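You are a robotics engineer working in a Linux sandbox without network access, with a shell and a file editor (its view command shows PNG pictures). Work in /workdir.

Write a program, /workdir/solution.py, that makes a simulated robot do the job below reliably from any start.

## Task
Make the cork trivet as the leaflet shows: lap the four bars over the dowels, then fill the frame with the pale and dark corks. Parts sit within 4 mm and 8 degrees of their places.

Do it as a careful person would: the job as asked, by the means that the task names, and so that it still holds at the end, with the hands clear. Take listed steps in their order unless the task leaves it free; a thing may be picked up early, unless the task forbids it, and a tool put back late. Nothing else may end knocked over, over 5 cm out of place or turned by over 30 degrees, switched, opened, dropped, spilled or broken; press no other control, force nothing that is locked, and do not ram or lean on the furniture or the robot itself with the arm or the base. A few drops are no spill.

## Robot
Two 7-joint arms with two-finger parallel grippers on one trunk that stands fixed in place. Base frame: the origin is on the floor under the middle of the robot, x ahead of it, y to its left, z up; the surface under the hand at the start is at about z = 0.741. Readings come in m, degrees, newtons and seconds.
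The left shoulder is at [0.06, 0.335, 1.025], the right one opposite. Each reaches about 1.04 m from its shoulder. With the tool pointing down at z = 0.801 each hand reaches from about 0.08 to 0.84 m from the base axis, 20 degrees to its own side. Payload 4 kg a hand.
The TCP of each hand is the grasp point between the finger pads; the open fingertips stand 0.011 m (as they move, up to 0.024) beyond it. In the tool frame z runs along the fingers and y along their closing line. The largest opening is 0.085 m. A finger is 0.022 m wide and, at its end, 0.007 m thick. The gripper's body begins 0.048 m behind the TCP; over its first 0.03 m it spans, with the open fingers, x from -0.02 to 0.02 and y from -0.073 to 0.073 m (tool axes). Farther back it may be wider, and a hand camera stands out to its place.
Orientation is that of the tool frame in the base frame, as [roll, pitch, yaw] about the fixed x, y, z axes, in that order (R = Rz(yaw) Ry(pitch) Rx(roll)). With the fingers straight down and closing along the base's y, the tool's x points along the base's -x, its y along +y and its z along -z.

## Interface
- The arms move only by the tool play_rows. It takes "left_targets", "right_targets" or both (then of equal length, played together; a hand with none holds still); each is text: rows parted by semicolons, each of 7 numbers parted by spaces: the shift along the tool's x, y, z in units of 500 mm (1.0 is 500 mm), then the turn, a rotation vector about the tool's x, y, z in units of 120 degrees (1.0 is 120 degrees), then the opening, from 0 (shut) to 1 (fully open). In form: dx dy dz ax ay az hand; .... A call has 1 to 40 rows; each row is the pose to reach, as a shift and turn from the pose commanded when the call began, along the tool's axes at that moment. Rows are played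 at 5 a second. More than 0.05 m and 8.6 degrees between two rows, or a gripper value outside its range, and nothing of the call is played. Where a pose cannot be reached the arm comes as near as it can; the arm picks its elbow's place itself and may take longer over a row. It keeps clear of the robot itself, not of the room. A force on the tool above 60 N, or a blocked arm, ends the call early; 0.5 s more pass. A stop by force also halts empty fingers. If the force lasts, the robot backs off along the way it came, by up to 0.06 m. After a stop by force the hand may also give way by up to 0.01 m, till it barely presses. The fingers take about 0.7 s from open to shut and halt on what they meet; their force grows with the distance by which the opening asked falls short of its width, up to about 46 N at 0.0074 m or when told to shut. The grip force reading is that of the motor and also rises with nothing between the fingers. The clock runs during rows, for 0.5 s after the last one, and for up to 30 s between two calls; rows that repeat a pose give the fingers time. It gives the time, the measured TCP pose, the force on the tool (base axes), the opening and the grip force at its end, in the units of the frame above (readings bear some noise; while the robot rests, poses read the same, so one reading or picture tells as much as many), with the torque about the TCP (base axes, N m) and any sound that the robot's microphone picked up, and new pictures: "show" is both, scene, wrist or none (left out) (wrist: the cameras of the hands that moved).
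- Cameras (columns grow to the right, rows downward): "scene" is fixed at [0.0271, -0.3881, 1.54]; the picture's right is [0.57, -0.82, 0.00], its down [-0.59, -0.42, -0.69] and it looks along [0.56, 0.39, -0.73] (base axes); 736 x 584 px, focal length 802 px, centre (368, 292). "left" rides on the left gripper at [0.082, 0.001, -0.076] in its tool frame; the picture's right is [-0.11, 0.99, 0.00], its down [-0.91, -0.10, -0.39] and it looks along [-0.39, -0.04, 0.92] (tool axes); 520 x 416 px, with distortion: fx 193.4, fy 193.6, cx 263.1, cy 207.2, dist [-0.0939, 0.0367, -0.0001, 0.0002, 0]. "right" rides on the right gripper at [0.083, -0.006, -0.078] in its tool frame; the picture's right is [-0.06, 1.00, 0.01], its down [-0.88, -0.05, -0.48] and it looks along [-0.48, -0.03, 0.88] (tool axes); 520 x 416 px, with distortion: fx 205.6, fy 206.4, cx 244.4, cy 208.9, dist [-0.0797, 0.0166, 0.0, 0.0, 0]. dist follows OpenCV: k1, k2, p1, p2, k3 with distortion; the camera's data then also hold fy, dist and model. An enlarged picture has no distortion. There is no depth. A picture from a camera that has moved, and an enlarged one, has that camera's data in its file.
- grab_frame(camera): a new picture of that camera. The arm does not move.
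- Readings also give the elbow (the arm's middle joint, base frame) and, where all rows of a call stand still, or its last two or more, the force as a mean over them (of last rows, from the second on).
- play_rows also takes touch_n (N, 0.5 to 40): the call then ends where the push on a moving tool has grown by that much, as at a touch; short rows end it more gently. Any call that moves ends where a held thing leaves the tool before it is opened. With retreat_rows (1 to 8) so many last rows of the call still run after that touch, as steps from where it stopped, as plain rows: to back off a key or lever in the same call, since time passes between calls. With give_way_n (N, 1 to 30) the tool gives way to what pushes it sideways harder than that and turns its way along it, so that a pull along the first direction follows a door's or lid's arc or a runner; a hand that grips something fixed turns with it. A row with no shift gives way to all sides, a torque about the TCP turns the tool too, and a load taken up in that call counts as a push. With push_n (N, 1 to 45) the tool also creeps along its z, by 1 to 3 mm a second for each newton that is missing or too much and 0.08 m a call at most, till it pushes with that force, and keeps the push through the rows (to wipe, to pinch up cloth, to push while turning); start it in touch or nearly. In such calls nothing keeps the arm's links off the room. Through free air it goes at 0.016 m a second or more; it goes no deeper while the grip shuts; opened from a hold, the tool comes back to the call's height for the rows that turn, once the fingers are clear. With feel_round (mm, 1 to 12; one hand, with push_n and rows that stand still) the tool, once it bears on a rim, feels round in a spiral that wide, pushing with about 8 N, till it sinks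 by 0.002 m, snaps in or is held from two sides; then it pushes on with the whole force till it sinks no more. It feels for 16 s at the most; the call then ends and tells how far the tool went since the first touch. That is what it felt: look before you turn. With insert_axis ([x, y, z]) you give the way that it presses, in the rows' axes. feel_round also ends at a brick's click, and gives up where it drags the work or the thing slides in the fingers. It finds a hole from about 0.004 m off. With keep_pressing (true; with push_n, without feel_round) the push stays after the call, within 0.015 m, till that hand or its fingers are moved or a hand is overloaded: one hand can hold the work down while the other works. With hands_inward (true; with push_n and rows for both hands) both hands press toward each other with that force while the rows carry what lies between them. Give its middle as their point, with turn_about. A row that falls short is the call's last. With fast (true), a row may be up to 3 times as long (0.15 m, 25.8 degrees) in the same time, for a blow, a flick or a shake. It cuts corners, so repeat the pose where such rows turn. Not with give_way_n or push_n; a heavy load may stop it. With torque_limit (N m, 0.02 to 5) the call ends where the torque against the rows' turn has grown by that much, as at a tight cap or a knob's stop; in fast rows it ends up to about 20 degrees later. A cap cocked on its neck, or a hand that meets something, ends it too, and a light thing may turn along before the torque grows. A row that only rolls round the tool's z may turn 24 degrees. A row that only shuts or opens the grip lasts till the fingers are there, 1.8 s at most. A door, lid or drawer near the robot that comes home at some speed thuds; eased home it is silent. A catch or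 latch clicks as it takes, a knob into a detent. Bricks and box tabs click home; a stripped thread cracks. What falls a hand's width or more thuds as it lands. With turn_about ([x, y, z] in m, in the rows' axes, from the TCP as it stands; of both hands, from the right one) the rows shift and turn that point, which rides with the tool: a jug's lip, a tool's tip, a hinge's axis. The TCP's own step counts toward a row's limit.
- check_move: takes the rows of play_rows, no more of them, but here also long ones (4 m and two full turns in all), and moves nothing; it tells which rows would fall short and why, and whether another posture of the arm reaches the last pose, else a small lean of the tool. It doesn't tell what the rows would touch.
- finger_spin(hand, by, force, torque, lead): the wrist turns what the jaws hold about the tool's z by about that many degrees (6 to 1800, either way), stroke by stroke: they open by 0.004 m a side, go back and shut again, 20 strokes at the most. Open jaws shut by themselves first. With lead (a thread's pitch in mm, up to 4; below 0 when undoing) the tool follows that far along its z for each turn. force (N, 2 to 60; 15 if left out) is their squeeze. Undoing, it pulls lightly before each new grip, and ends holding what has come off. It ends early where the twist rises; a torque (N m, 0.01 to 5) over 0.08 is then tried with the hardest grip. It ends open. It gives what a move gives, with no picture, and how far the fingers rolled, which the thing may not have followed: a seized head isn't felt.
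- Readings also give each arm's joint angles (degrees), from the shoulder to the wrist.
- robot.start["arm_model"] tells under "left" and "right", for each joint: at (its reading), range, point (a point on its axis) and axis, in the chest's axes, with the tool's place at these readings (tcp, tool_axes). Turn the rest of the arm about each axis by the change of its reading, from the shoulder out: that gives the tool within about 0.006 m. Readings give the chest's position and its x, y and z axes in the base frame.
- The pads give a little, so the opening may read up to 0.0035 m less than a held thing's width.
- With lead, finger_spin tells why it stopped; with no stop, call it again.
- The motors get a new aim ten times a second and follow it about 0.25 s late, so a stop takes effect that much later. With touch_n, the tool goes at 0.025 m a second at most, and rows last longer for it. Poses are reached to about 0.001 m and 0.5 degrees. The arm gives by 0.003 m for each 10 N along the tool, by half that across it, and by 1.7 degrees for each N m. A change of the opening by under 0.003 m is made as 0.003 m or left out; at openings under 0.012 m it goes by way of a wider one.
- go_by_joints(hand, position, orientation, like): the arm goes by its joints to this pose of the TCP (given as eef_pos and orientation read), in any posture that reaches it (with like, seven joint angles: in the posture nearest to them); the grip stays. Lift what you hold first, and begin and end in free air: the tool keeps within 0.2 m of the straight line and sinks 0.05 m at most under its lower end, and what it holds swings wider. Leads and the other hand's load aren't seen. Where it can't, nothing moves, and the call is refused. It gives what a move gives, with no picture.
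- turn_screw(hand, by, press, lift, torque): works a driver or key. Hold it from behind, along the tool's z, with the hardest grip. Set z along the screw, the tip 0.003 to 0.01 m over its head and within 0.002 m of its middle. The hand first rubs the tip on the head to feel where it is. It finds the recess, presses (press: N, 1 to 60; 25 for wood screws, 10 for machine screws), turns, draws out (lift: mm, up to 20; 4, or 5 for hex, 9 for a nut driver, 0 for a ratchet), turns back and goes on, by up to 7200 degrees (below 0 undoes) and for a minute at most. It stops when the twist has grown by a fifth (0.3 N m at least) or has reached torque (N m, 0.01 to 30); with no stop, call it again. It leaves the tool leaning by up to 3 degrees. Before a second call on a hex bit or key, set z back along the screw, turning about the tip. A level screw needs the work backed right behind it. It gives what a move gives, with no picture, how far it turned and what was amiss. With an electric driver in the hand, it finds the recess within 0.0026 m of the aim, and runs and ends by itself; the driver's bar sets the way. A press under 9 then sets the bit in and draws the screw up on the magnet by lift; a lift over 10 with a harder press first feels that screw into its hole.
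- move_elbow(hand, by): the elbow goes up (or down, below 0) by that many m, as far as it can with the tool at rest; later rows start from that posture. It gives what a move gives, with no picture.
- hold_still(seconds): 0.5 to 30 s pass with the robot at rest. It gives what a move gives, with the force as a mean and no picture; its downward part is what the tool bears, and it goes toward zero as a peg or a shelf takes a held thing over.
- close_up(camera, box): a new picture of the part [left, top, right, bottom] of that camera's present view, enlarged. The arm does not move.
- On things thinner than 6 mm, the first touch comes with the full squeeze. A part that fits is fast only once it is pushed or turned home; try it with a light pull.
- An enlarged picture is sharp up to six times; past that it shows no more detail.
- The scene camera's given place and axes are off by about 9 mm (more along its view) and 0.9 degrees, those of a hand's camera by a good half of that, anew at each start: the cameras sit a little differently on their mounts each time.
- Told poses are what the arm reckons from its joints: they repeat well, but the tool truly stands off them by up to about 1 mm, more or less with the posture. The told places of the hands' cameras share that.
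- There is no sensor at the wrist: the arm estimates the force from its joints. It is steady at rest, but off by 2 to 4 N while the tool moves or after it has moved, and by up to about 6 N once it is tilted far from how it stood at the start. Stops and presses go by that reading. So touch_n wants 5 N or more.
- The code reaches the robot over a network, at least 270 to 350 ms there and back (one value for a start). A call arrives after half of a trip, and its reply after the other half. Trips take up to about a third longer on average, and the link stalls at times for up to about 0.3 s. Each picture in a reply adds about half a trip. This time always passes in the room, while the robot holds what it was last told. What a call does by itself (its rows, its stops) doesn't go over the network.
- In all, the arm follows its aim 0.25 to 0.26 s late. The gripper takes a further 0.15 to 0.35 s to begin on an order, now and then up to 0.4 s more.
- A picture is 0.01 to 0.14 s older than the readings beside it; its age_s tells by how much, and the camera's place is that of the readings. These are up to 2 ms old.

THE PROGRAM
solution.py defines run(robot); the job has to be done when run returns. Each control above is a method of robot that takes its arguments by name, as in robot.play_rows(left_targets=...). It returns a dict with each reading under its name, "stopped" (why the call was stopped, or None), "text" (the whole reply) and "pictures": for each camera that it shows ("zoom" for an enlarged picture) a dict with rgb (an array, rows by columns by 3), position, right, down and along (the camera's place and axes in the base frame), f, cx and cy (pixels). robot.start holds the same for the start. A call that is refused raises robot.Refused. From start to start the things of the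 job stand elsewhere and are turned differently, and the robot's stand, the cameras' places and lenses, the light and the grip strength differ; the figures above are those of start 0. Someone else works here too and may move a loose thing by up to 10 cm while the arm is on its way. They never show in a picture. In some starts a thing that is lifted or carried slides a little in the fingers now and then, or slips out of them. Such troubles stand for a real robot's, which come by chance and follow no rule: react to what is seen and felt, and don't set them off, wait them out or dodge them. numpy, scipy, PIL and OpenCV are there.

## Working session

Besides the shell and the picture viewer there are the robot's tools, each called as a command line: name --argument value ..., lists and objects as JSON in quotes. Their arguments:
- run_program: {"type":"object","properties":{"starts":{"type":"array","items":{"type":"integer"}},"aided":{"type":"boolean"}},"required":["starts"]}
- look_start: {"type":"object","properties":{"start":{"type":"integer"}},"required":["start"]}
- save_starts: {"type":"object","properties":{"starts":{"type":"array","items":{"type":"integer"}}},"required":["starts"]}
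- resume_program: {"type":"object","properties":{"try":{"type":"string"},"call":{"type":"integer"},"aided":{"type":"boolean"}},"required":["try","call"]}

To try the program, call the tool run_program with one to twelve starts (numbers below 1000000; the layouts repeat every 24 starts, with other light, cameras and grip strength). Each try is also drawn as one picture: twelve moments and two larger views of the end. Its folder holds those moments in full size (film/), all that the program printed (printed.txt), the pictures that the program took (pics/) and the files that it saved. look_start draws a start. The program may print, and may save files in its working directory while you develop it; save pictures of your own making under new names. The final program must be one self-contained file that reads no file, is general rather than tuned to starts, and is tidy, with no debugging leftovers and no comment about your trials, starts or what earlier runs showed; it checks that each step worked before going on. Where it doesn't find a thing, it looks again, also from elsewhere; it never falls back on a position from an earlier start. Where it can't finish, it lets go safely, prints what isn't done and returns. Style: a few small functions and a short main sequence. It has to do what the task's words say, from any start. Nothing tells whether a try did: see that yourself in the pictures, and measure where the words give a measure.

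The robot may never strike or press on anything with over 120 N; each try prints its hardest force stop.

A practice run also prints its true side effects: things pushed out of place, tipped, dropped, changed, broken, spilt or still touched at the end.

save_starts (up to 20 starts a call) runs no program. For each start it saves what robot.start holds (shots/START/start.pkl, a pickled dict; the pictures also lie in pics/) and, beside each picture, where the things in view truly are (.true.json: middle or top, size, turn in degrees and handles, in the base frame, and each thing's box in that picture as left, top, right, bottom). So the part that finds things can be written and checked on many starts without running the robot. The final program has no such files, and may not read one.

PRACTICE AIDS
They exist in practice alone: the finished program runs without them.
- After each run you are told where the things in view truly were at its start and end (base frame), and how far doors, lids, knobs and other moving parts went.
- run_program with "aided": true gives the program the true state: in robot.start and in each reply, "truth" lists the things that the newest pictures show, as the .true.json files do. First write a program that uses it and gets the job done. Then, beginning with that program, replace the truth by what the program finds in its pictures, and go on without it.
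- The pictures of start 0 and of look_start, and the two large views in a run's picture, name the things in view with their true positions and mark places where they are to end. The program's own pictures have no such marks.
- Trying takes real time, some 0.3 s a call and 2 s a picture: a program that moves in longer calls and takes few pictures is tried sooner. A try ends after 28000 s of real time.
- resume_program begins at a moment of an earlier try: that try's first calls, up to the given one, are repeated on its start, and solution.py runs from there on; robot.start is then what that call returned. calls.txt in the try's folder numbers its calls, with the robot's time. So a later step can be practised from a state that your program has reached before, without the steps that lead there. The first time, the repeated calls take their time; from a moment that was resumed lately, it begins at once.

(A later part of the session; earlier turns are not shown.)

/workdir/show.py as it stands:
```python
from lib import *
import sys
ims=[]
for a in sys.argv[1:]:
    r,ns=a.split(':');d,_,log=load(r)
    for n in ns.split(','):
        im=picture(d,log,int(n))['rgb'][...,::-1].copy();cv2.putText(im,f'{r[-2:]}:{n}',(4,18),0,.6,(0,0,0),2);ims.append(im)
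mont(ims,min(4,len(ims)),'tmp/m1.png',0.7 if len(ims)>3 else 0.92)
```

```bash
cd /workdir && cat src/b_vision.py; cat build.sh mk_drop.sh dg.sh dev.py
```

```text
# ---------------------------------------------------------------- measuring in pictures

class View:
    """An enlarged (so undistorted) picture with its camera's pose and the gripper that it shows."""

    def __init__(self, picture, mount_error, gripper):
        self.told = camera_pose(picture)
        self.pose = self.told @ mount_error
        self.f = picture["f"]
        self.centre = np.array([picture["cx"], picture["cy"]]) - 0.5
        self.image = cv2.GaussianBlur(picture["rgb"].astype(np.float32), (0, 0), 0.7)
        self.gripper = gripper

    @property
    def eye(self):
        return place_of(self.pose)

    def project(self, points, pose=None):
        pose = self.pose if pose is None else pose
        local = (points - place_of(pose)) @ pose[:3, :3]
        return local[..., :2] / np.maximum(local[..., 2:], 0.01) * self.f + self.centre

    def frames(self, points):
        pixels = self.project(points)
        return ((pixels > 4) & (pixels < np.array(self.image.shape[1::-1]) - 5)).all(-1)

    def shows(self, points, others=Shape()):
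        return self.frames(points) & ((self.gripper + others).depth(points, self.eye, 0.4 * MM) == 0)

    def colours(self, points):
        return sample(self.image, self.project(points))

    def from_above(self, middle, span, step):
        """The level plane through middle as a map, with the place of each of its pixels."""
        places, blur = level_map(middle, span, step), step * self.f / length(self.eye - middle) / 2.5
        return sample(cv2.GaussianBlur(self.image, (0, 0), blur), self.project(places)), places


def camera_pose(picture):
    pose = frame(picture["position"])
    axes = np.array([picture["right"], picture["down"], picture["along"]]).T
    pose[:3, :3] = Rotation.from_matrix(axes).as_matrix()
    return pose


def level_map(middle, span, step):
    steps = [np.arange(-int(s / step), int(s / step) + 1) * step for s in np.broadcast_to(span, 2)]
    return grid(*steps, 0.0)[:, :, 0] + middle


def sample(image, pixels):
    return cv2.remap(image, pixels.astype(np.float32), None, cv2.INTER_LINEAR, borderMode=cv2.BORDER_REPLICATE)


class Edges:
    """A shape's visible edge points, each paired with an edge in the picture within about reach."""

    def __init__(self, view, shape, pose, reach, others=Shape()):
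        points, directions = shape.edges(apply(inverse(pose), view.eye))
        seen = view.shows(apply(pose, points), others)
        used = seen if seen.any() else [0]
        self.view, self.points = view, points[used]
        self.pixel = length(view.eye - place_of(pose)) / view.f
        pixels = view.project(apply(pose, self.points))
        along = view.project(apply(pose, self.points + MM * directions[used])) - pixels
        along /= length(along)[:, None] + 1e-9
        self.normals = along[:, ::-1] * (1, -1)
        self.width = max(1.2, reach / self.pixel)
        steps = np.arange(-int(5 * self.width) - 3, int(5 * self.width) + 4) / 2
        line = pixels[:, None] + steps[:, None] * self.normals[:, None]
        profile = np.mean([sample(view.image, line + k * along[:, None]) for k in (-2, -1, 0, 1, 2)], 0)
        slope, steps = length(profile[:, 2:] - profile[:, :-2]), steps[2:-2]
        before, here, after = slope[:, :-2], slope[:, 1:-1], slope[:, 2:]
        strength = here ** 2 / (here ** 2 + 6.0 ** 2) * ((here >= before) & (here > after) & seen.any())
        best = np.argmax(strength * here ** 0.3 * np.exp(-0.5 * (steps / self.width) ** 2), 1)
        before, here, after, self.strength = (a[np.arange(len(best)), best] for a in (before, here, after, strength))
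        offset = steps[best] + np.clip((after - before) / (4 * (2 * here - before - after) + 1e-6), -0.25, 0.25)
        self.found = pixels + offset[:, None] * self.normals

    def misses(self, pose, camera=None):
        return ((self.view.project(apply(pose, self.points), camera) - self.found) * self.normals).sum(1)

    def hits(self, pose, camera=None):
        return self.strength * np.exp(-0.5 * (self.misses(pose, camera) / max(0.9, 0.45 * MM / self.pixel)) ** 2)


def share(hits):
    return hits.sum() / max(len(hits), 25)


def solve(misses, weights, x, doubt, tolerance):
    """Robust least squares for x, which is expected within doubt of zero."""
    for _ in range(4):
        miss = misses(x)
        slopes = np.array([misses(x + 1e-5 * e) - miss for e in np.eye(len(x))]).T * (doubt / 1e-5)
        weighted = slopes.T * (weights / (1 + (miss / tolerance) ** 2) ** 2 / (1 + tolerance) ** 2)
        x = x - doubt * np.linalg.solve(weighted @ slopes + np.eye(len(x)), weighted @ miss + x / doubt)
    return x


def fit(views, shape, guess, doubt, others=Shape()):
    """Moves the shape onto the pictures' edges. doubt: how far (mm, degrees) it may be off along
    and about its own axes. Gives the share of its edges that were found, and its pose."""
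    def pose(x):
        return guess @ frame(x[:3], x[3:])

    x, doubt = np.zeros(6), np.maximum(doubt, 1e-3) * np.repeat([MM, DEG], 3)
    for reach in (2.5, 1.5, 1, 0.6, 0.6):
        edges = [Edges(view, shape, pose(x), reach * MM, others) for view in views]
        x = solve(lambda x: np.concatenate([e.misses(pose(x)) for e in edges]),
                  np.concatenate([e.strength for e in edges]), x, doubt, edges[0].width)
    return np.mean([share(e.hits(pose(x))) for e in edges]), pose(x)


def best_fit(views, shape, guesses, doubt, others=Shape()):
    """The best fit from several guesses; the first guess is the likeliest and wins a near tie."""
    fits = [fit(views, shape, guess, doubt, others) for guess in guesses]
    return max(fits, key=lambda result: result[0] + 0.03 * (result is fits[0]))


def agreement(views, shape, pose, others):
    """How alike (-1 to 1) the views show the shape's surface; they agree only where a surface truly is."""
    eye, shape = np.mean([view.eye for view in views], 0), shape.at(pose)
    behind = 2 * level_map(place_of(pose), 0.026, MM) - eye
    behind = behind[shape.depth(behind, eye, -2.5 * MM) > 0]
    surface = behind + shape.depth(behind, eye, MM / 2)[:, None] * (eye - behind)
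    for view in views:
        surface = surface[view.shows(surface, others)]
    if len(surface) < 80:
        return 0
    shades = [np.log(view.colours(surface[None])[0].sum(-1) + 10) for view in views]
    return np.nan_to_num(np.corrcoef(shades)[np.triu_indices(len(views), 1)]).mean()


def edge_field(top):
    """A map's edges by direction (of the doubled angle), each about as strong as any other."""
    gx, gy = (cv2.Sobel(top, -1, a, 1 - a) / 8 for a in (0, 1))
    power = (gx ** 2 + gy ** 2).sum(-1) + 5.0 ** 2
    field = np.dstack([(gx ** 2 - gy ** 2).sum(-1) / power, 2 * (gx * gy).sum(-1) / power])
    return cv2.GaussianBlur(field, (0, 0), 0.8)


def peaks(scores, places, count, distance):
    """The best (score, layer, place) of a stack of score maps, no two within that distance."""
    top, layers, found = np.max(scores, 0), np.argmax(scores, 0), []
    for _ in range(count):
        at = np.unravel_index(top.argmax(), top.shape)
        found.append((top[at], layers[at], places[at]))
        top[length(places - places[at]) < distance] = -9
    return found


def template(view, shape, pose, step, half):
    """The edge field that the shape would make in a map of the level plane through its middle."""
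    points, directions = shape.edges(apply(inverse(pose), view.eye))
    eye = view.eye - place_of(pose)
    rays = [apply(pose, p) - view.eye for p in (points, points + MM * directions)]
    flat, ahead = ((eye - ray * eye[2] / ray[:, 2:])[:, :2] for ray in rays)
    angle, field = 2 * np.arctan2(*(ahead - flat).T[::-1]), np.zeros((2 * half + 1, 2 * half + 1, 2), np.float32)
    cells = np.round(flat / step).astype(int).clip(-half, half) + half
    np.add.at(field, tuple(cells.T), -np.c_[np.cos(angle), np.sin(angle)] / len(angle))
    return field


def search(views, shape, middles, turns, span, step, count=3):
    """Slides the shape, in each of the turns, over the level planes through the middles; gives the best poses."""
    half, layers, scores = int(1.25 * length(shape.creases[:, 0]).max() / step), [], []
    for middle in middles:
        maps = [view.from_above(middle, np.add(span, half * step), step) for view in views]
        fields = [edge_field(top) * view.frames(places)[..., None] for view, (top, places) in zip(views, maps)]
        for turn in turns:
            layers.append(frame(middle) @ turn)
            scores.append(sum(cv2.matchTemplate(field, template(view, shape, layers[-1], step, half), cv2.TM_CCORR)
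                              for view, field in zip(views, fields)))
    shifts = maps[0][1][half:-half, half:-half] - middle
    return [frame(shift) @ layers[layer] for _, layer, shift in peaks(scores, shifts, count, half * step / 5)]


def turns_about(pose, yaws, pitches=(0,)):
    return [spin("z", yaw_of(pose) + yaw * DEG) @ spin("y", pitch * DEG) for yaw in yaws for pitch in pitches]


def calibrate(views, poses):
    """From views of the bare base and its seeming pose in each: the error of the camera's mount,
    the base's pose, the kit's size, and the share of its edges that were found."""
    shape, guess = kit_shapes(1.0)["base"], poses[0]
    doubt = np.r_[[8 * MM] * 3, [1 * DEG] * 3, [30 * MM] * 3, 5 * DEG, 0.08]

    def unpack(x):
        return frame(x[:3], x[3:6]), guess @ frame(x[6:9], UP * x[9]), np.diag([1 + x[10]] * 3 + [1])

    def misses(x):
        mount, base, scale = unpack(x)
        return np.concatenate([e.misses(base @ scale, e.view.told @ mount) for e in edges])

    x = np.zeros(11)
    for tolerance in (200, 20, 4, 2, 1.5, 1.5):
        edges = [Edges(view, shape, pose, 0.7 * MM) for view, pose in zip(views, poses)]
        x = solve(misses, np.concatenate([e.strength for e in edges]), x, doubt, tolerance)
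        mount, base, scale = unpack(x)
        if tolerance < 10:
            poses = [view.pose @ inverse(view.told @ mount) @ base @ scale for view in views]
    return mount, base, scale[0, 0], np.mean([share(e.hits(base @ scale, e.view.told @ mount)) for e in edges])


# Each kind's colour against the board's, as ranges of log(green), log(red / green), log(green / blue).
TINTS = {"teal": ((-0.8, -1.7, -0.7), (0.4, -0.55, 0.1)),
         "red": ((-1.9, 0.47, -0.9), (-0.3, 1.8, 0.6)),
         "pale": ((0.13, -0.42, -0.22), (0.75, 0.05, 0.3)),
         "dark": ((-1.3, 0.06, -0.2), (-0.14, 0.45, 0.55))}


def likeness(colours, board, kind):
    """How much (0 to 1) each colour is that of this kind."""
    red, green, blue = np.moveaxis(np.log((colours + 8) / (board + 8)), -1, 0)
    tint, (low, high) = np.stack([green, red - green, green - blue], -1), TINTS[kind]
    inside = np.minimum(tint - low, high - tint) / (0.25, 0.1, 0.15) + 0.5
    return np.clip(inside, 0, 1).min(-1).astype(np.float32)


def patches(likeness_at, outline, middle, span):
    """The poses of the patches of a colour that have about this outline (length, width)."""
    def beyond(points, pose):
        return (np.abs(apply(inverse(pose), points)[..., :2]) - np.divide(outline, 2)).max(-1)

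    step, layers, scores = 2 * MM, [], []
    places = level_map(middle, span, step)
    maps = {height: likeness_at(places + UP * height) for height in np.arange(-7, 36, 7) * MM}
    for yaw in np.arange(0, 180, 4) * DEG:
        rim = beyond(level_map(0, outline[0] / 2 + 10 * MM, step), spin("z", yaw))
        core, ring = rim < 0, (rim > 2 * MM) & (rim < 7 * MM)
        for height, like in maps.items():
            scores.append(cv2.filter2D(like, -1, core / core.sum() - ring / ring.sum()))
            layers.append(frame(UP * height, UP * yaw))
    return [frame(place) @ layers[layer] for score, layer, place in peaks(scores, places, 14, 18 * MM) if score > 0.25]
#!/bin/sh
cd /workdir; cat src/[a-y]_*.py > solution.py
[ "$1" = final ] || cat dev.py >> solution.py
python -c "import solution" 
#!/bin/sh
cd /workdir; ./build.sh; echo "SEED, RATE = $1, $2" >> solution.py; cat exp_drop.py >> solution.py; python -c "import solution"
#!/bin/sh
awk -v a=$2 -v b=$3 '$1>=a && $1<=b' /workdir/runs/$1*/dbg.txt | grep -v "${4:-zzzz}" | sed 's/  */ /g' | cut -c1-150


# ---- development recorder
import pickle as _pk, sys as _sys, time as _time, traceback as _tb
_run, _LOG, _TXT = run, [], []
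def _say(*a): _TXT.append('%3d ' % len(_LOG) + ' '.join(str(x) for x in a))
class _Rec:
    def __init__(s, robot): s._r, s.start, s.Refused = robot, robot.start, robot.Refused
    def __getattr__(s, name):
        def call(**k):
            r = getattr(s._r, name)(**k)
            c = dict(r); c['pictures'] = {n: dict(p, rgb=None) for n, p in (r.get('pictures') or {}).items()}
            _LOG.append((name, k, c))
            if r.get('stopped'): _say('   stopped', r['stopped'][:90])
            return r
        return call
def _wrap(owner, name, show):
    get = owner.get if isinstance(owner, dict) else lambda n: getattr(owner, n)
    f = get(name)
    if f is None: return
    def g(*a, **k):
        r = f(*a, **k)
        t = show(r, *a, **k)
        if t is not None: _say(name, '<' + _sys._getframe(1).f_code.co_name + '>', t)
        return r
    owner.__setitem__(name, g) if isinstance(owner, dict) else setattr(owner, name, g)
def _p(T): return str(np.round(np.r_[place_of(T) * 1e3, turn_of(T) / DEG], 1) + 0)
_G = globals()
np.set_printoptions(suppress=True, linewidth=200)
def _fit(r, v, s, g, *a, **k):
    if _sys._getframe(2).f_code.co_name not in ('<listcomp>', 'best_fit', 'pin', 'settle'): return '%.2f d%s' % (r[0], _p(inverse(g[0] if isinstance(g, list) else g) @ r[1]))
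_wrap(_G, 'fit', _fit); _wrap(_G, 'best_fit', _fit)
_wrap(_G, 'calibrate', lambda r, *a: 'mount %s base %s L %.1f sup %.2f' % (_p(r[0]), _p(r[1]), r[2] * 133, r[3]))
_wrap(_G, 'choose', lambda r, *a: '%s %s %s cost %.1f grip %.1f at %s att %s end %s' % (r[1].kind, r[2].__name__, r[0].hand.name, r[0].cost, r[0].grip.cost, _p(r[1].pose), np.round(r[0].hand.attitude(r[0].start) / DEG) + 0, np.round(r[0].hand.attitude(r[0].end) / DEG) + 0))
_wrap(Kit, 'pin', lambda r, k, v, p: '%s %.2f %s' % (p.kind, r.support, _p(inverse(k.base) @ r.pose)))
_wrap(_G, 'survey', lambda r, k, *a: ' '.join(p.kind for p in k.loose))
_wrap(_G, 'review', lambda r, k, *a: 'vacant %s loose %s cpu %.0f' % (k.vacant(), [p.kind for p in k.loose], _time.process_time()))
_wrap(Hand, 'lower', lambda r, h, g, *a: 'short %.1f err %s F %s' % (r * 1e3, np.round((place_of(h.pose) - place_of(g)) * 1e3, 1), h.reading[h.name + '_wrist_force']))
_wrap(Hand, 'grip', lambda r, h, o: 'ask %.1f got %.1f' % (o * 1e3, h.width * 1e3))
def print(*a):
    _say('PRINT', *a); _sys.stdout.write('%d %s\n' % (len(_LOG), ' '.join(str(x) for x in a)[:150]))
def run(robot):
    try: _run(_Rec(robot))
    except Exception: _say(_tb.format_exc()); raise
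    finally:
        _pk.dump((robot.start, _LOG), open('rec.pkl', 'wb')); open('dbg.txt', 'w').write('\n'.join(_TXT) + '\n')
```

```bash
cd /workdir && ls runs/026_start152*; ./dg.sh 026_start152 30 95 'grep -v pin' | grep -v "pin <" | head -120; cat exp_drop.py
```

```text
calls.txt
dbg.txt
film
film.png
pics
printed.txt
rec.pkl
solution.py
 35 survey <choose> teal teal red red
 35 choose <move_part> teal insert left cost 0.6 grip 0.6 at [647.7 238.6 752.2 -0.3 -0.5 86.2] att [ 0. -1. 86.] end [ 0. 0. 84.]
 37 best_fit <close_in> 0.90 d[ 0.1 -0.3 -0.1 0. 0.4 -0.1]
 38 grip <pick> ask 27.8 got 28.4
 39 lower <pick> short 0.3 err [0.2 0.4 0.3] F [-0.9, -0.4, 1.5]
 40 grip <pick> ask 7.8 got 15.8
 43 fit <locate> 0.83 d[-0.1 0. -0.3 0. 0. 0. ]
 43 fit <locate> 0.83 d[0. 0. 0. 0. 0. 0.]
 43 best_fit <watch> 0.88 d[-0.2 -0.2 -0.2 0. 0. -0.1]
 45 fit <locate> 0.82 d[ 0.1 0.1 -0.5 0. 0. 0. ]
 45 fit <locate> 0.82 d[0. 0. 0. 0. 0. 0.]
 45 best_fit <watch> 0.87 d[ 0.3 0. -0.1 0. -0.1 -0.1]
 45 DROP slot 0 phase 3 row 5 of 17
 47 grip <_dropping> ask 7.8 got 16.8
 47 lower <insert> short 14.5 err [ 0.2 -0.2 14.5] F [0.5, -0.6, 2.9]
 48 fit <locate> 0.82 d[-0.8 -0.3 -0.6 0. 0. 0. ]
 48 fit <locate> 0.82 d[0. 0. 0. 0. 0. 0.]
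 48 best_fit <watch> 0.60 d[-1.7 0.4 2.2 0. 4.1 -0.3]
 51 fit <locate> 0.83 d[-0.1 0.1 -0.4 0. 0. -0.1]
 51 fit <locate> 0.83 d[0. 0. 0. 0. 0. 0.]
 51 best_fit <watch> 0.64 d[ 0. 0.1 -0.6 0.2 -7.2 -0.6]
 53 fit <locate> 0.85 d[-0.8 0.4 -0.7 0. 0. 0.6]
 53 fit <locate> 0.85 d[0. 0. 0. 0. 0. 0.]
 53 best_fit <watch> 0.57 d[ 0.4 -0.1 -0.9 0.1 0.2 0. ]
 54 stopped stopped in row 10 (left hand): the force on the tool changed by as much as was asked; the 
 54 lower <insert> short 16.6 err [ 0.8 0.1 16.6] F [0.2, 0.7, 0.7]
 55 fit <locate> 0.82 d[-0.2 0.3 -0.6 0. 0. 0.5]
 55 fit <locate> 0.82 d[0. 0. 0. 0. 0. 0.]
 55 best_fit <watch> 0.59 d[ 0.2 0.1 -2. 0.1 2.1 0. ]
 58 fit <locate> 0.85 d[-0.1 -0.2 -0.3 0. 0. 0.2]
 58 fit <locate> 0.85 d[0. 0. 0. 0. 0. 0.]
 58 best_fit <watch> 0.67 d[-0.3 -0.1 3. 0.2 -3.3 0. ]
 60 fit <locate> 0.82 d[-1.5 -0.3 -0.5 0. 0. 0.4]
 60 fit <locate> 0.82 d[0. 0. 0. 0. 0. 0.]
 60 best_fit <watch> 0.59 d[ 0.3 0.3 -1. 0. 0.5 0. ]
 61 stopped stopped in row 11 (left hand): the force on the tool changed by as much as was asked; the 
 61 lower <insert> short 16.6 err [ 0.2 0. 16.6] F [0.1, -0.1, 0.4]
 62 fit <locate> 0.83 d[-1.1 -0.2 -0.4 0. 0. 0.5]
 62 fit <locate> 0.83 d[0. 0. 0. 0. 0. 0.]
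 62 best_fit <watch> 0.61 d[-0.3 -0.2 -2.2 0.1 2.1 0.2]
 65 fit <locate> 0.83 d[-0.1 0. -0.6 0. 0. 0.1]
 65 fit <locate> 0.83 d[0. 0. 0. 0. 0. 0.]
 65 best_fit <watch> 0.63 d[ 0.2 0. -0.6 0.1 0.9 0. ]
 67 fit <locate> 0.82 d[-0.1 0. -0.2 0. 0. 0. ]
 67 fit <locate> 0.82 d[0. 0. 0. 0. 0. 0.]
 67 best_fit <watch> 0.63 d[ 0. 0. -0.4 0.1 -0.1 0. ]
 68 stopped stopped in row 12 (left hand): the force on the tool changed by as much as was asked; the 
 68 lower <insert> short 12.2 err [ 1. -0.5 12.2] F [0.1, 0.1, 2.1]
 69 fit <locate> 0.84 d[ 1.8 -0.3 -0.5 0. 0. 0.7]
 69 fit <locate> 0.84 d[0. 0. 0. 0. 0. 0.]
 69 best_fit <watch> 0.65 d[ 0. -0.1 0. 0.1 -0.1 0. ]
 72 fit <locate> 0.84 d[-0.4 0.2 -0.4 0. 0. -0.1]
 72 fit <locate> 0.84 d[0. 0. 0. 0. 0. 0.]
 72 best_fit <watch> 0.66 d[-0.1 0.3 0. 0.1 0.1 0. ]
 74 fit <locate> 0.83 d[-0.1 0. -0.4 0. 0. 0. ]
 74 fit <locate> 0.83 d[0. 0. 0. 0. 0. 0.]
 74 best_fit <watch> 0.65 d[ 0.1 -0.2 0. 0.1 0.1 0. ]
 75 stopped stopped in row 14 (left hand): the force on the tool changed by as much as was asked; the 
 75 lower <insert> short 12.2 err [ 0.3 0.3 12.2] F [-1.3, 0.9, 0.9]
 76 fit <locate> 0.85 d[0.1 1.5 0.2 0. 0. 0.6]
 76 fit <locate> 0.85 d[0. 0. 0. 0. 0. 0.]
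 76 best_fit <watch> 0.67 d[ 0.1 -0.2 -0.6 0.1 -0.4 -0.1]
 79 fit <locate> 0.18 d[-0.7 0.4 0.4 0. 0. 0.3]
 79 best_fit <locate> 0.24 d[-16.2 7.5 -0.6 0. 0. -2.5]
 82 stopped stopped in row 13 (left hand): the force on the tool changed by as much as was asked; the 
 82 lower <lay_down> short 17.1 err [ 0.5 -0.6 17.1] F [1.1, -0.4, 2.3]
 83 grip <release> ask 21.5 got 22.1
 85 PRINT the base is not where it was
 91 fit <locate> 0.07 d[ 0.3 -0.5 -0.2 0. 0. -0.2]
 91 best_fit <locate> 0.16 d[ 46.5 -84.8 0.3 0. 0. -5.7]
 91 PRINT the base is not where it was


# ---- forced drops
_play, _pick, _ST = Hand.play, close_in, dict(done=set(), at=None, rng=None)
def close_in(kit, plan, part):
    if _ST['rng'] is None: _ST['rng'] = np.random.default_rng(int(plan.hand.lens['rgb'].sum()) + SEED)
    rng, index = _ST['rng'], kit.vacant()[0]
    _ST['at'] = None
    if index not in _ST['done'] and rng.random() < RATE:
        _ST['at'] = rng.choice(4, p=(0.1, 0.5, 0.25, 0.15)); _ST['index'] = index; _ST['phase'] = _ST['at']
    _ST['done'].add(index)
    return _pick(kit, plan, part)
def _dropping(hand, poses, **options):
    if _ST['at'] is None or not hand.loaded or apart(poses[-1], hand.pose) < 0.005 or hand.reading[hand.name + '_grip_force'] < 15:
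        return _play(hand, poses, **options)
    _ST['at'] -= 1
    if _ST['at'] >= 0: return _play(hand, poses, **options)
    _ST['at'] = None
    k = int(_ST['rng'].integers(max(1, len(poses) - (6 if options else 3))))
    _say('DROP slot', _ST['index'], 'phase', _ST['phase'], 'row', k, 'of', len(poses))
    back, rows = inverse(hand.pose), []
    for i, pose in enumerate(poses[:k + 3]):
        row = [*place_of(back @ pose) / 0.5, *turn_of(back @ pose) / (120 * DEG), (hand.opening if i < k else hand.width + 0.005) / OPEN]
        rows.append(" ".join(f"{value:.6f}" for value in row))
    hand.reading = hand.robot.play_rows(**{hand.name + "_targets": "; ".join(rows + rows[-1:] * 2)})
    hand.grip(hand.opening)
    return "forced slip"
Hand.play = _dropping
```

```bash
cd /workdir && export OMP_NUM_THREADS=1 && python show.py 026_start152:45,48,51,55,65,69,74,76,79
```

```text
(no output)
```

View /workdir/tmp/m1.png

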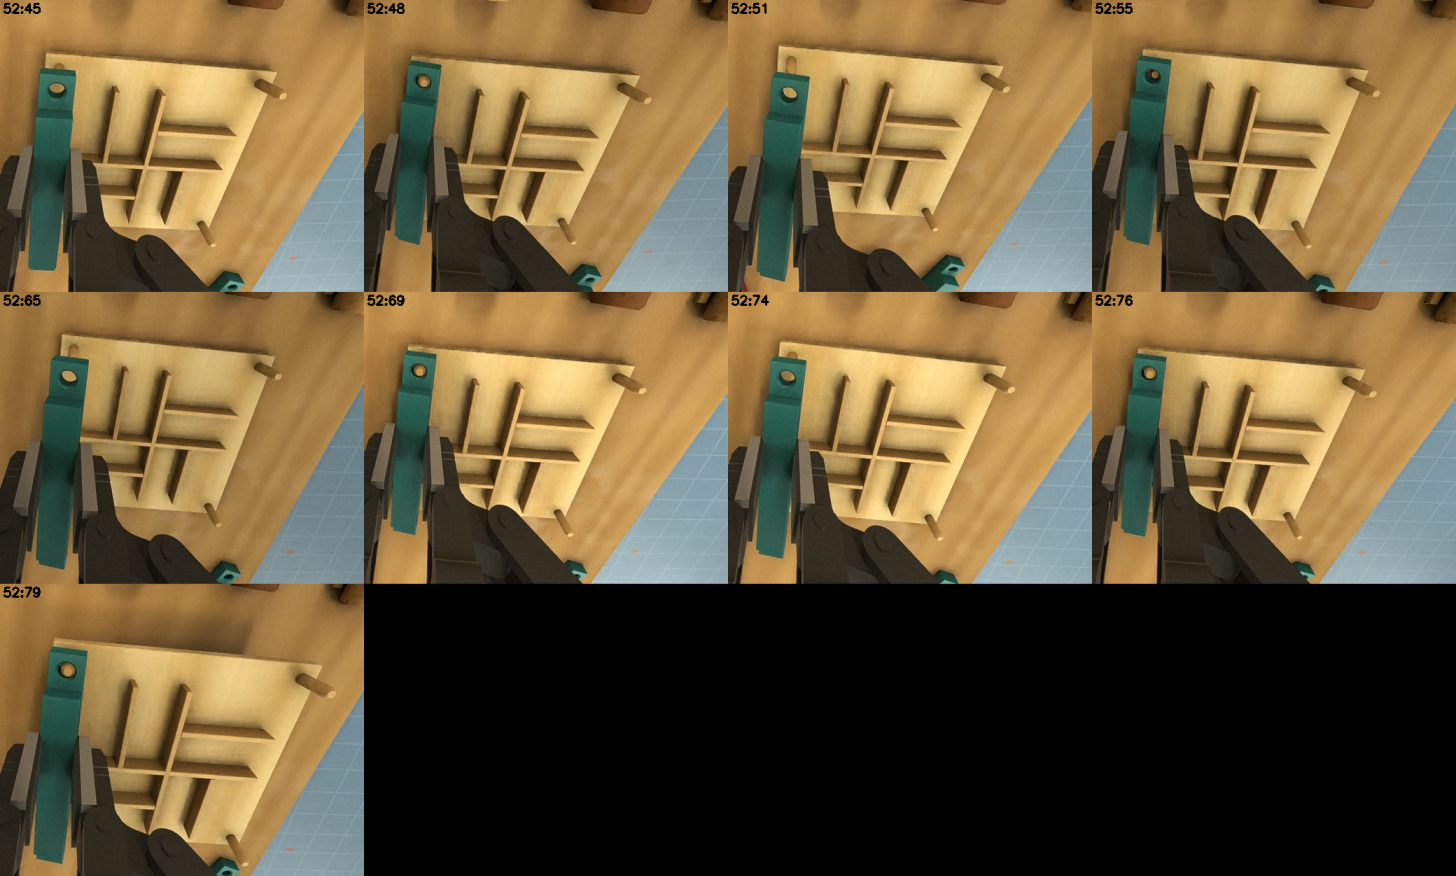

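```bash
cd /workdir && grep -H "lower <insert> short" runs/0[12]*/dbg.txt | awk '{for(i=1;i<=NF;i++) if($i=="short" && $(i+1)>4.5) print $1,$2,$(i+1)}' | sed 's/runs.//; s/.dbg.txt//' | tr '\n' ';' | cut -c1-2500; echo; tail -n 150 runs/026_start123*/dbg.txt | sed 's/  */ /g' | cut -c1-150 | grep -v "fit <locate" | tail -n 95
```

```text
016_start56:126 lower 10.6;016_start56:133 lower 10.4;016_start57: 72 4.8;016_start57:126 lower 4.8;016_start72: 89 12.9;016_start73:117 lower 4.9;017_start1042: 47 8.1;017_start1042:148 lower 12.6;017_start1042:155 lower 12.8;017_start1042:162 lower 12.6;017_start1042:322 lower 17.8;017_start59:141 lower 9.9;017_start77:147 lower 15.7;018_start74:244 lower 6.1;018_start76:328 lower 20.1;018_start79: 94 12.1;018_start79:178 lower 9.5;018_start80:430 lower 20.7;018_start81:552 lower 14.8;020_start101:139 lower 10.5;020_start101:419 lower 15.5;020_start101:425 lower 15.1;020_start103: 48 17.4;020_start103: 55 15.8;020_start103: 62 18.0;020_start103:395 lower 20.5;020_start106:318 lower 6.5;020_start106:399 lower 20.1;020_start96:201 lower 9.0;020_start96:492 lower 5.4;020_start97:164 lower 16.4;020_start97:329 lower 10.8;024_start123:129 lower 18.4;024_start123:160 lower 17.9;024_start123:192 lower 13.1;024_start123:199 lower 13.8;024_start123:206 lower 14.0;024_start123:213 lower 11.6;024_start123:220 lower 14.8;024_start123:227 lower 10.2;024_start123:260 lower 13.1;024_start123:267 lower 13.5;024_start123:274 lower 18.3;024_start123:281 lower 10.1;024_start123:288 lower 12.0;024_start123:295 lower 9.4;024_start123:327 lower 19.4;024_start123:334 lower 18.7;024_start123:341 lower 19.5;024_start123:348 lower 17.6;024_start123:355 lower 15.5;024_start123:362 lower 14.7;024_start123:421 lower 13.1;024_start123:428 lower 19.5;024_start123:435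 lower 20.4;024_start123:442 lower 17.5;024_start123:476 lower 14.8;024_start123:483 lower 4.8;024_start125:102 lower 7.7;024_start147:129 lower 14.7;024_start147:136 lower 13.4;024_start147:143 lower 11.3;024_start147:150 lower 7.2;024_start147:157 lower 9.6;024_start147:192 lower 14.4;024_start147:199 lower 14.2;024_start147:206 lower 12.1;024_start147:213 lower 7.6;024_start147:220 lower 9.2;024_start147:227 lower 10.3;024_start147:259 lower 13.5;024_start147:266 lower 10.6;024_start147:273 lower 10.4;024_start147:280 lower 7.1;024_start147:287 lower 7.6;024_start147:294 lower 10.2;024_start147:327 lower 9.9;024_start149:129 lower 9.5;024_start151:152 lower 10.4;024_start151:159 lower 11.8;024_start151:166 lower 11.1;024_start151:173 lower 6.9;024_start151:180 lower 11.0;024_start151:187 lower 10.0;025_start149:259 lower 4.8;026_start123:294 lower 14.5;026_start144:219 lower 14.3;026_start145: 47 13.9;026_start145:296 lower 17.3;026_start151: 48 13.8;026_start151:119 lower 10.1;026_start152: 47 14.5;026_start152: 54 16.

397 grip <release> ask 52.9 got 53.7
405 pin <enter> dark 0.46 [26.6 10.3 17.2 0.6 -1.1 -0.7]
405 review <<lambda>> vacant [10, 11] loose [] cpu 283
411 pin <enter> dark 0.82 [ -26.6 -215.8 5.1 -0.7 0.7 89.9]
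411 pin <enter> dark 0.78 [ -26.4 -128.3 4.8 1.1 -1.1 90.4]
411 pin <enter> dark 0.25 [ 32.4 11.2 58. 6.3 -37.9 17.2]
411 pin <enter> dark 0.43 [ 110.6 -301.9 -10.8 32.5 -1.5 176.4]
411 pin <enter> dark 0.03 [ -26.2 -135.2 35.4 -79.1 83.3 55.9]
411 pin <enter> dark 0.37 [ 17.3 -7. 29.5 -21.1 87.2 21.5]
411 survey <choose> dark dark
411 choose <move_part> dark insert right cost 2.1 grip 0.0 at [ 613.1 -167.9 766.1 -0.6 0.8 71.7] att [-1. 0. 18.] end [ 0. 0. 108.]
413 best_fit <close_in> 0.83 d[ 0. 0.3 0.1 0. -0.1 -0.1]
414 grip <pick> ask 59.9 got 60.5
415 lower <pick> short -0.5 err [ 0.3 -0.2 -0.5] F [0.4, 1.4, 0.7]
416 grip <pick> ask 39.9 got 47.9
417 DROP slot 10 phase 1 row 2 of 15
419 grip <_dropping> ask 39.9 got 39.4
420 grip <release> ask 39.9 got 39.4
422 PRINT the right arm forced slip
428 pin <enter> dark 0.77 [ -26.4 -128.1 5.5 0.1 -0.1 90.3]
428 pin <enter> dark 0.71 [ -20.4 -182.9 5.9 -1. 1.4 69.5]
428 pin <enter> dark 0.03 [ 204.2 -113.8 26.3 -0.9 0.8 93.9]
428 pin <enter> dark 0.03 [ -33.6 -174.7 27.6 0.8 -1. 72.6]
428 pin <enter> dark 0.03 [ -44.3 -107.6 48.4 0.8 -0.7 90.9]
428 pin <enter> dark 0.04 [217.5 -99.1 28.8 -55.2 80.5 49.7]
428 pin <enter> dark 0.02 [ -33.4 -151.1 35.2 -45.9 59.6 61.3]
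428 pin <enter> dark 0.12 [ 13.6 13.6 32.1 -75.5 66.5 68.8]
428 survey <review> dark dark
428 review <<lambda>> vacant [10, 11] loose ['dark', 'dark'] cpu 293
434 pin <enter> dark 0.76 [ -26.4 -128.7 5. 0.7 -0.7 90.3]
434 pin <enter> dark 0.72 [ -20.6 -183.7 5.5 -0.1 0.2 69.8]
434 pin <enter> dark 0.24 [-19.8 -25.1 44.2 -16. 58. 25.1]
434 pin <enter> dark 0.25 [ -30.1 -138. 22.3 32.3 -30.4 92.8]
434 pin <enter> dark 0.03 [ -29.4 -186.7 32.1 -86.6 83.8 57.7]
434 survey <choose> dark dark
434 choose <move_part> dark insert right cost 3.4 grip 1.4 at [ 628.8 -139.3 766.5 -0.1 0.2 51.6] att [15. 19. 38.] end [ 0. 0. 108.]
436 best_fit <close_in> 0.76 d[ 0.2 0.3 0. 0. 0. -0.1]
437 grip <pick> ask 59.9 got 60.5
438 lower <pick> short -0.1 err [-0. -0.2 -0.1] F [-0.4, -1.9, 1.8]
439 grip <pick> ask 39.9 got 47.9
442 best_fit <watch> 0.71 d[-0.1 1.6 -2.3 0. 0. 0. ]
444 best_fit <watch> 0.76 d[-0.1 -1.2 0.9 0. 0. 0. ]
445 lower <insert> short -0.1 err [-0.1 -0.2 -0.1] F [-0.9, 1.5, 0.3]
446 grip <release> ask 52.9 got 53.7
454 pin <enter> dark 0.77 [-26.9 -39.8 10.6 -1. 0. 179.8]
454 review <<lambda>> vacant [11] loose [] cpu 298
460 pin <enter> dark 0.77 [ -26.5 -128.1 5. 1. -1. 90.4]
460 pin <enter> dark 0.23 [ 34.9 13.4 51.4 3. -18.4 18.1]
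460 pin <enter> dark 0.04 [-28. -48.5 33.4 -40. 1.2 165. ]
460 pin <enter> dark 0.11 [ -37.8 -45.8 51.5 -123.6 9.1 125.5]
460 survey <choose> dark
460 choose <move_part> dark insert right cost 2.5 grip 0.0 at [640.4 -84.8 766. 0.8 -1.1 72.2] att [ 1. 0. 18.] end [ 8. -3. 108.]
462 best_fit <close_in> 0.79 d[0. 0.1 0.1 0. 0. 0.4]
463 grip <pick> ask 59.9 got 60.5
464 lower <pick> short -0.9 err [ 0. -0.3 -0.9] F [0.6, -0.1, -0.1]
465 grip <pick> ask 39.9 got 47.9
468 best_fit <watch> 0.79 d[-0.6 1.9 -1. -8. -0.2 0.1]
470 best_fit <watch> 0.68 d[ 0.2 -1.3 0.7 0. -0.1 0.1]
471 lower <insert> short 0.5 err [-0.3 0.3 0.5] F [-0.2, 0.1, 0.9]
472 grip <release> ask 52.9 got 53.7
480 pin <enter> dark 0.66 [-26.8 -13.1 10.6 -2.5 0. 179.9]
480 pin <enter> pale 0.58 [ 41.7 -27.1 11.3 1.6 1.6 -88.6]
480 pin <enter> pale 0.73 [ 16.1 -23.7 16.4 11.1 12.2 -96.4]
480 pin <enter> pale 0.90 [-41.1 26.6 11. 1.3 -1.3 89.9]
480 pin <enter> pale 0.71 [-12.4 26.6 11.1 0.7 -0.7 89.9]
480 pin <enter> dark 0.74 [26.7 40.1 11.6 0. -2.1 -0.7]
480 pin <enter> dark 0.72 [26.4 13.9 11.2 0. -0.9 -1.3]
480 pin <enter> dark 0.68 [-26.7 -39.5 12. -4.3 0. 179.9]
480 pin <enter> dark 0.66 [-26.8 -13.1 10.6 -2.5 0. 179.9]
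480 review <<lambda>> vacant [5] loose ['pale'] cpu 307
480 choose <move_part> pale draw_free right cost 0.6 grip 0.1 at [ 713.7 1.1 777.5 13.6 10.8 -114.4] att [ 14. -5. 115.] end [ 14. -5. 115.]
482 best_fit <close_in> 0.76 d[-0.7 0.2 0.1 0. -0.9 -1.4]
483 grip <draw_free> ask 0.0 got 0.0
484 lower <draw_free> short 4.1 err [-0. -0.1 4.1] F [-2.2, 0.1, 5.7]
486 grip <release> ask 0.0 got 0.0
495 pin <enter> pale 0.77 [ 15.7 -24.5 16.3 8.5 9.3 -95.7]
495 survey <review> pale
495 review <<lambda>> vacant [5] loose ['pale'] cpu 318
496 choose <move_part> pale draw_free right cost 1.3 grip 1.0 at [ 703.3 -18.1 777.3 10.5 8.2 -115.2] att [ 11. -4. 116.] end [ 11. -4. 116.]
498 best_fit <close_in> 0.82 d[-0.4 -0.2 0. 0. 0.2 -0.9]
499 grip <draw_free> ask 0.0 got 0.0
500 stopped stopped in row 19 (right hand): the force on the tool changed by as much as was asked; the
500 lower <draw_free> short 4.4 err [ 1. -0.6 4.4] F [0.0, -0.5, 1.5]
502 grip <release> ask 0.0 got 0.0
510 pin <enter> pale 0.82 [ 13.6 -28.3 11.3 -0.4 -0.4 -90.7]
510 pin <enter> pale 0.81 [ 41.5 -26.9 10.9 -0.3 -0.3 -90.7]
510 pin <enter> pale 0.82 [ 13.6 -28.3 11.3 -0.4 -0.4 -90.7]
510 pin <enter> pale 0.83 [-41.3 26.5 11.4 1.1 -1.1 90.2]
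510 pin <enter> pale 0.77 [-12.4 26.5 11.4 0.6 -0.6 90.3]
510 pin <enter> dark 0.72 [26.9 41.4 10.4 0. -1.3 0.2]
510 pin <enter> dark 0.66 [26.6 13.7 10.6 0. -0.7 0.1]
510 pin <enter> dark 0.63 [-26.5 -41.5 8.6 -0.4 0. 179.6]
510 pin <enter> dark 0.65 [ -26.7 -13.6 9.8 1.7 0. -179.3]
510 review <<lambda>> vacant [] loose [] cpu 332
511 PRINT The trivet is complete.
```

```bash
cd /workdir && export OMP_NUM_THREADS=1 && python show.py 026_start123:476,480,482,495,498,510; grep -n "slot 5\|pale 0.[4-9]\|vacant" runs/026_start123*/dbg.txt | sed 's/  */ /g' | cut -c1-120 | head -60
```

```text
29: 35 pin <enter> pale 0.43 [-104.8 266.1 -10.9 -6.7 0.2 179.1]
69: 52 pin <enter> pale 0.71 [ 30.4 -128.3 5. -0.8 0.8 89.4]
70: 52 pin <enter> pale 0.47 [ 88.5 -127.6 12.3 0.2 -0.2 91.1]
71: 52 pin <enter> pale 0.42 [ 95.6 -141.2 6.5 17.6 -11. 112.9]
72: 52 pin <enter> pale 0.70 [ 89.5 -128.4 5.3 -0.9 1. 87.9]
85: 52 review <<lambda>> vacant [0, 1, 2, 3, 4, 5, 6, 7, 8, 9, 10, 11] loose ['teal', 'teal', 'red', 'pale', 'pale', 'da
115: 59 pin <enter> pale 0.44 [193.4 199.8 38.3 -17.9 37.6 45.5]
140: 81 review <<lambda>> vacant [1, 2, 3, 4, 5, 6, 7, 8, 9, 10, 11] loose [] cpu 87
161: 88 pin <enter> pale 0.51 [188.9 198.2 36.4 -28.6 49.3 49.1]
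188:108 pin <enter> pale 0.72 [ 31.5 -127.7 4.9 -1.1 1.1 89.8]
189:108 pin <enter> pale 0.47 [ 90. -126.7 12.5 0.6 -0.6 90.7]
190:108 pin <enter> pale 0.45 [ 94.5 -130.5 8.8 23.5 -15.6 116.2]
191:108 pin <enter> pale 0.68 [ 91. -127.5 4.8 -1.2 1.3 88.1]
205:108 review <<lambda>> vacant [1, 2, 3, 4, 5, 6, 7, 8, 9, 10, 11] loose ['teal', 'red', 'red', 'pale', 'pale', 'dark'
227:130 review <<lambda>> vacant [2, 3, 4, 5, 6, 7, 8, 9, 10, 11] loose [] cpu 132
260:158 review <<lambda>> vacant [3, 4, 5, 6, 7, 8, 9, 10, 11] loose [] cpu 149
281:182 pin <enter> pale 0.48 [ 90.2 -125.9 11.7 1.8 -1.7 94.3]
282:182 pin <enter> pale 0.66 [ 33.9 -128.5 4.7 -1.4 1.3 89.1]
283:182 pin <enter> pale 0.58 [ 91.7 -130.4 7.2 26.7 -16.9 112.3]
302:182 review <<lambda>> vacant [3, 4, 5, 6, 7, 8, 9, 10, 11] loose ['red', 'pale', 'pale', 'dark'] cpu 173
324:203 review <<lambda>> vacant [4, 5, 6, 7, 8, 9, 10, 11] loose [] cpu 176
325:210 pin <enter> pale 0.69 [ 32.6 -129.2 4.9 0.9 -0.8 90.1]
326:210 pin <enter> pale 0.68 [ 32.2 -216.5 4.8 -0.4 0.4 89.5]
327:210 pin <enter> pale 0.68 [ 91.8 -129.3 4.6 0.6 -0.6 90. ]
328:210 pin <enter> pale 0.76 [ -85.8 -128.8 4.9 1. -1. 89.5]
356:227 pin <enter> pale 0.74 [ 33. -127.8 5.2 -0.5 0.5 89.6]
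357:227 pin <enter> pale 0.64 [ 69. -111.8 5.5 -1. 1.1 86.7]
358:227 pin <enter> pale 0.60 [ 93.2 -127.9 10.8 -1.8 2. 86.6]
359:227 pin <enter> pale 0.49 [ -80.6 -127.9 1.2 0.1 0. 90.1]
382:227 review <<lambda>> vacant [4, 5, 6, 7, 8, 9, 10, 11] loose ['pale', 'pale', 'pale', 'dark'] cpu 202
383:233 pin <enter> pale 0.69 [ 68.8 -111.7 4.6 1.3 -1.2 89.1]
384:233 pin <enter> pale 0.72 [ 32.6 -128.2 4.9 0.7 -0.7 90.5]
385:233 pin <enter> pale 0.76 [ -85.8 -128.7 4.9 1.1 -1. 90.1]
388:233 pin <enter> pale 0.42 [ 93.4 -132.9 13.8 -1. 1.3 80.9]
389:233 pin <enter> pale 0.52 [ 86.6 -132.9 -5.1 -42.6 58.6 65.1]
419:253 pin <enter> pale 0.85 [ 41.9 -27.1 11.1 0.4 0.4 -89.7]
421:253 review <<lambda>> vacant [5, 6, 7, 8, 9, 10, 11] loose [] cpu 215
422:259 pin <enter> pale 0.73 [ 69. -111.8 5.1 1. -1. 89.5]
423:259 pin <enter> pale 0.75 [ -85.7 -128.5 4.7 0.9 -0.8 90.1]
424:259 pin <enter> pale 0.77 [ 91.2 -127.6 4.8 0.7 -0.7 91.7]
441:265 DROP slot 5 phase 1 row 3 of 7
449:276 pin <enter> pale 0.46 [ 12.9 -25.2 10.1 -1. -1. -91.4]
450:276 review <<lambda>> vacant [6, 7, 8, 9, 10, 11] loose [] cpu 225
451:282 pin <enter> pale 0.74 [ 68.9 -112. 5.1 0.7 -0.7 89.3]
452:282 pin <enter> pale 0.76 [ 91.2 -127.7 4.6 0.4 -0.5 90.6]
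485:305 pin <enter> pale 0.88 [-41.3 26.9 10.6 1.2 -1.2 90.1]
486:305 review <<lambda>> vacant [7, 8, 9, 10, 11] loose [] cpu 235
487:311 pin <enter> pale 0.68 [ 91.6 -127.7 4.5 1. -1. 89.5]
513:327 pin <enter> pale 0.68 [ 92. -127.7 5.1 -1.2 1.3 88.7]
533:327 review <<lambda>> vacant [7, 8, 9, 10, 11] loose ['pale', 'dark'] cpu 257
534:333 pin <enter> pale 0.70 [ 92. -127.7 4.6 0.6 -0.6 90. ]
565:353 pin <enter> pale 0.79 [-12.6 27.1 10.4 1.1 -1.1 89.8]
566:353 review <<lambda>> vacant [8, 9, 10, 11] loose [] cpu 268
596:379 review <<lambda>> vacant [9, 10, 11] loose [] cpu 276
623:405 review <<lambda>> vacant [10, 11] loose [] cpu 283
653:428 review <<lambda>> vacant [10, 11] loose ['dark', 'dark'] cpu 293
678:454 review <<lambda>> vacant [11] loose [] cpu 298
702:480 pin <enter> pale 0.58 [ 41.7 -27.1 11.3 1.6 1.6 -88.6]
703:480 pin <enter> pale 0.73 [ 16.1 -23.7 16.4 11.1 12.2 -96.4]
704:480 pin <enter> pale 0.90 [-41.1 26.6 11. 1.3 -1.3 89.9]
```

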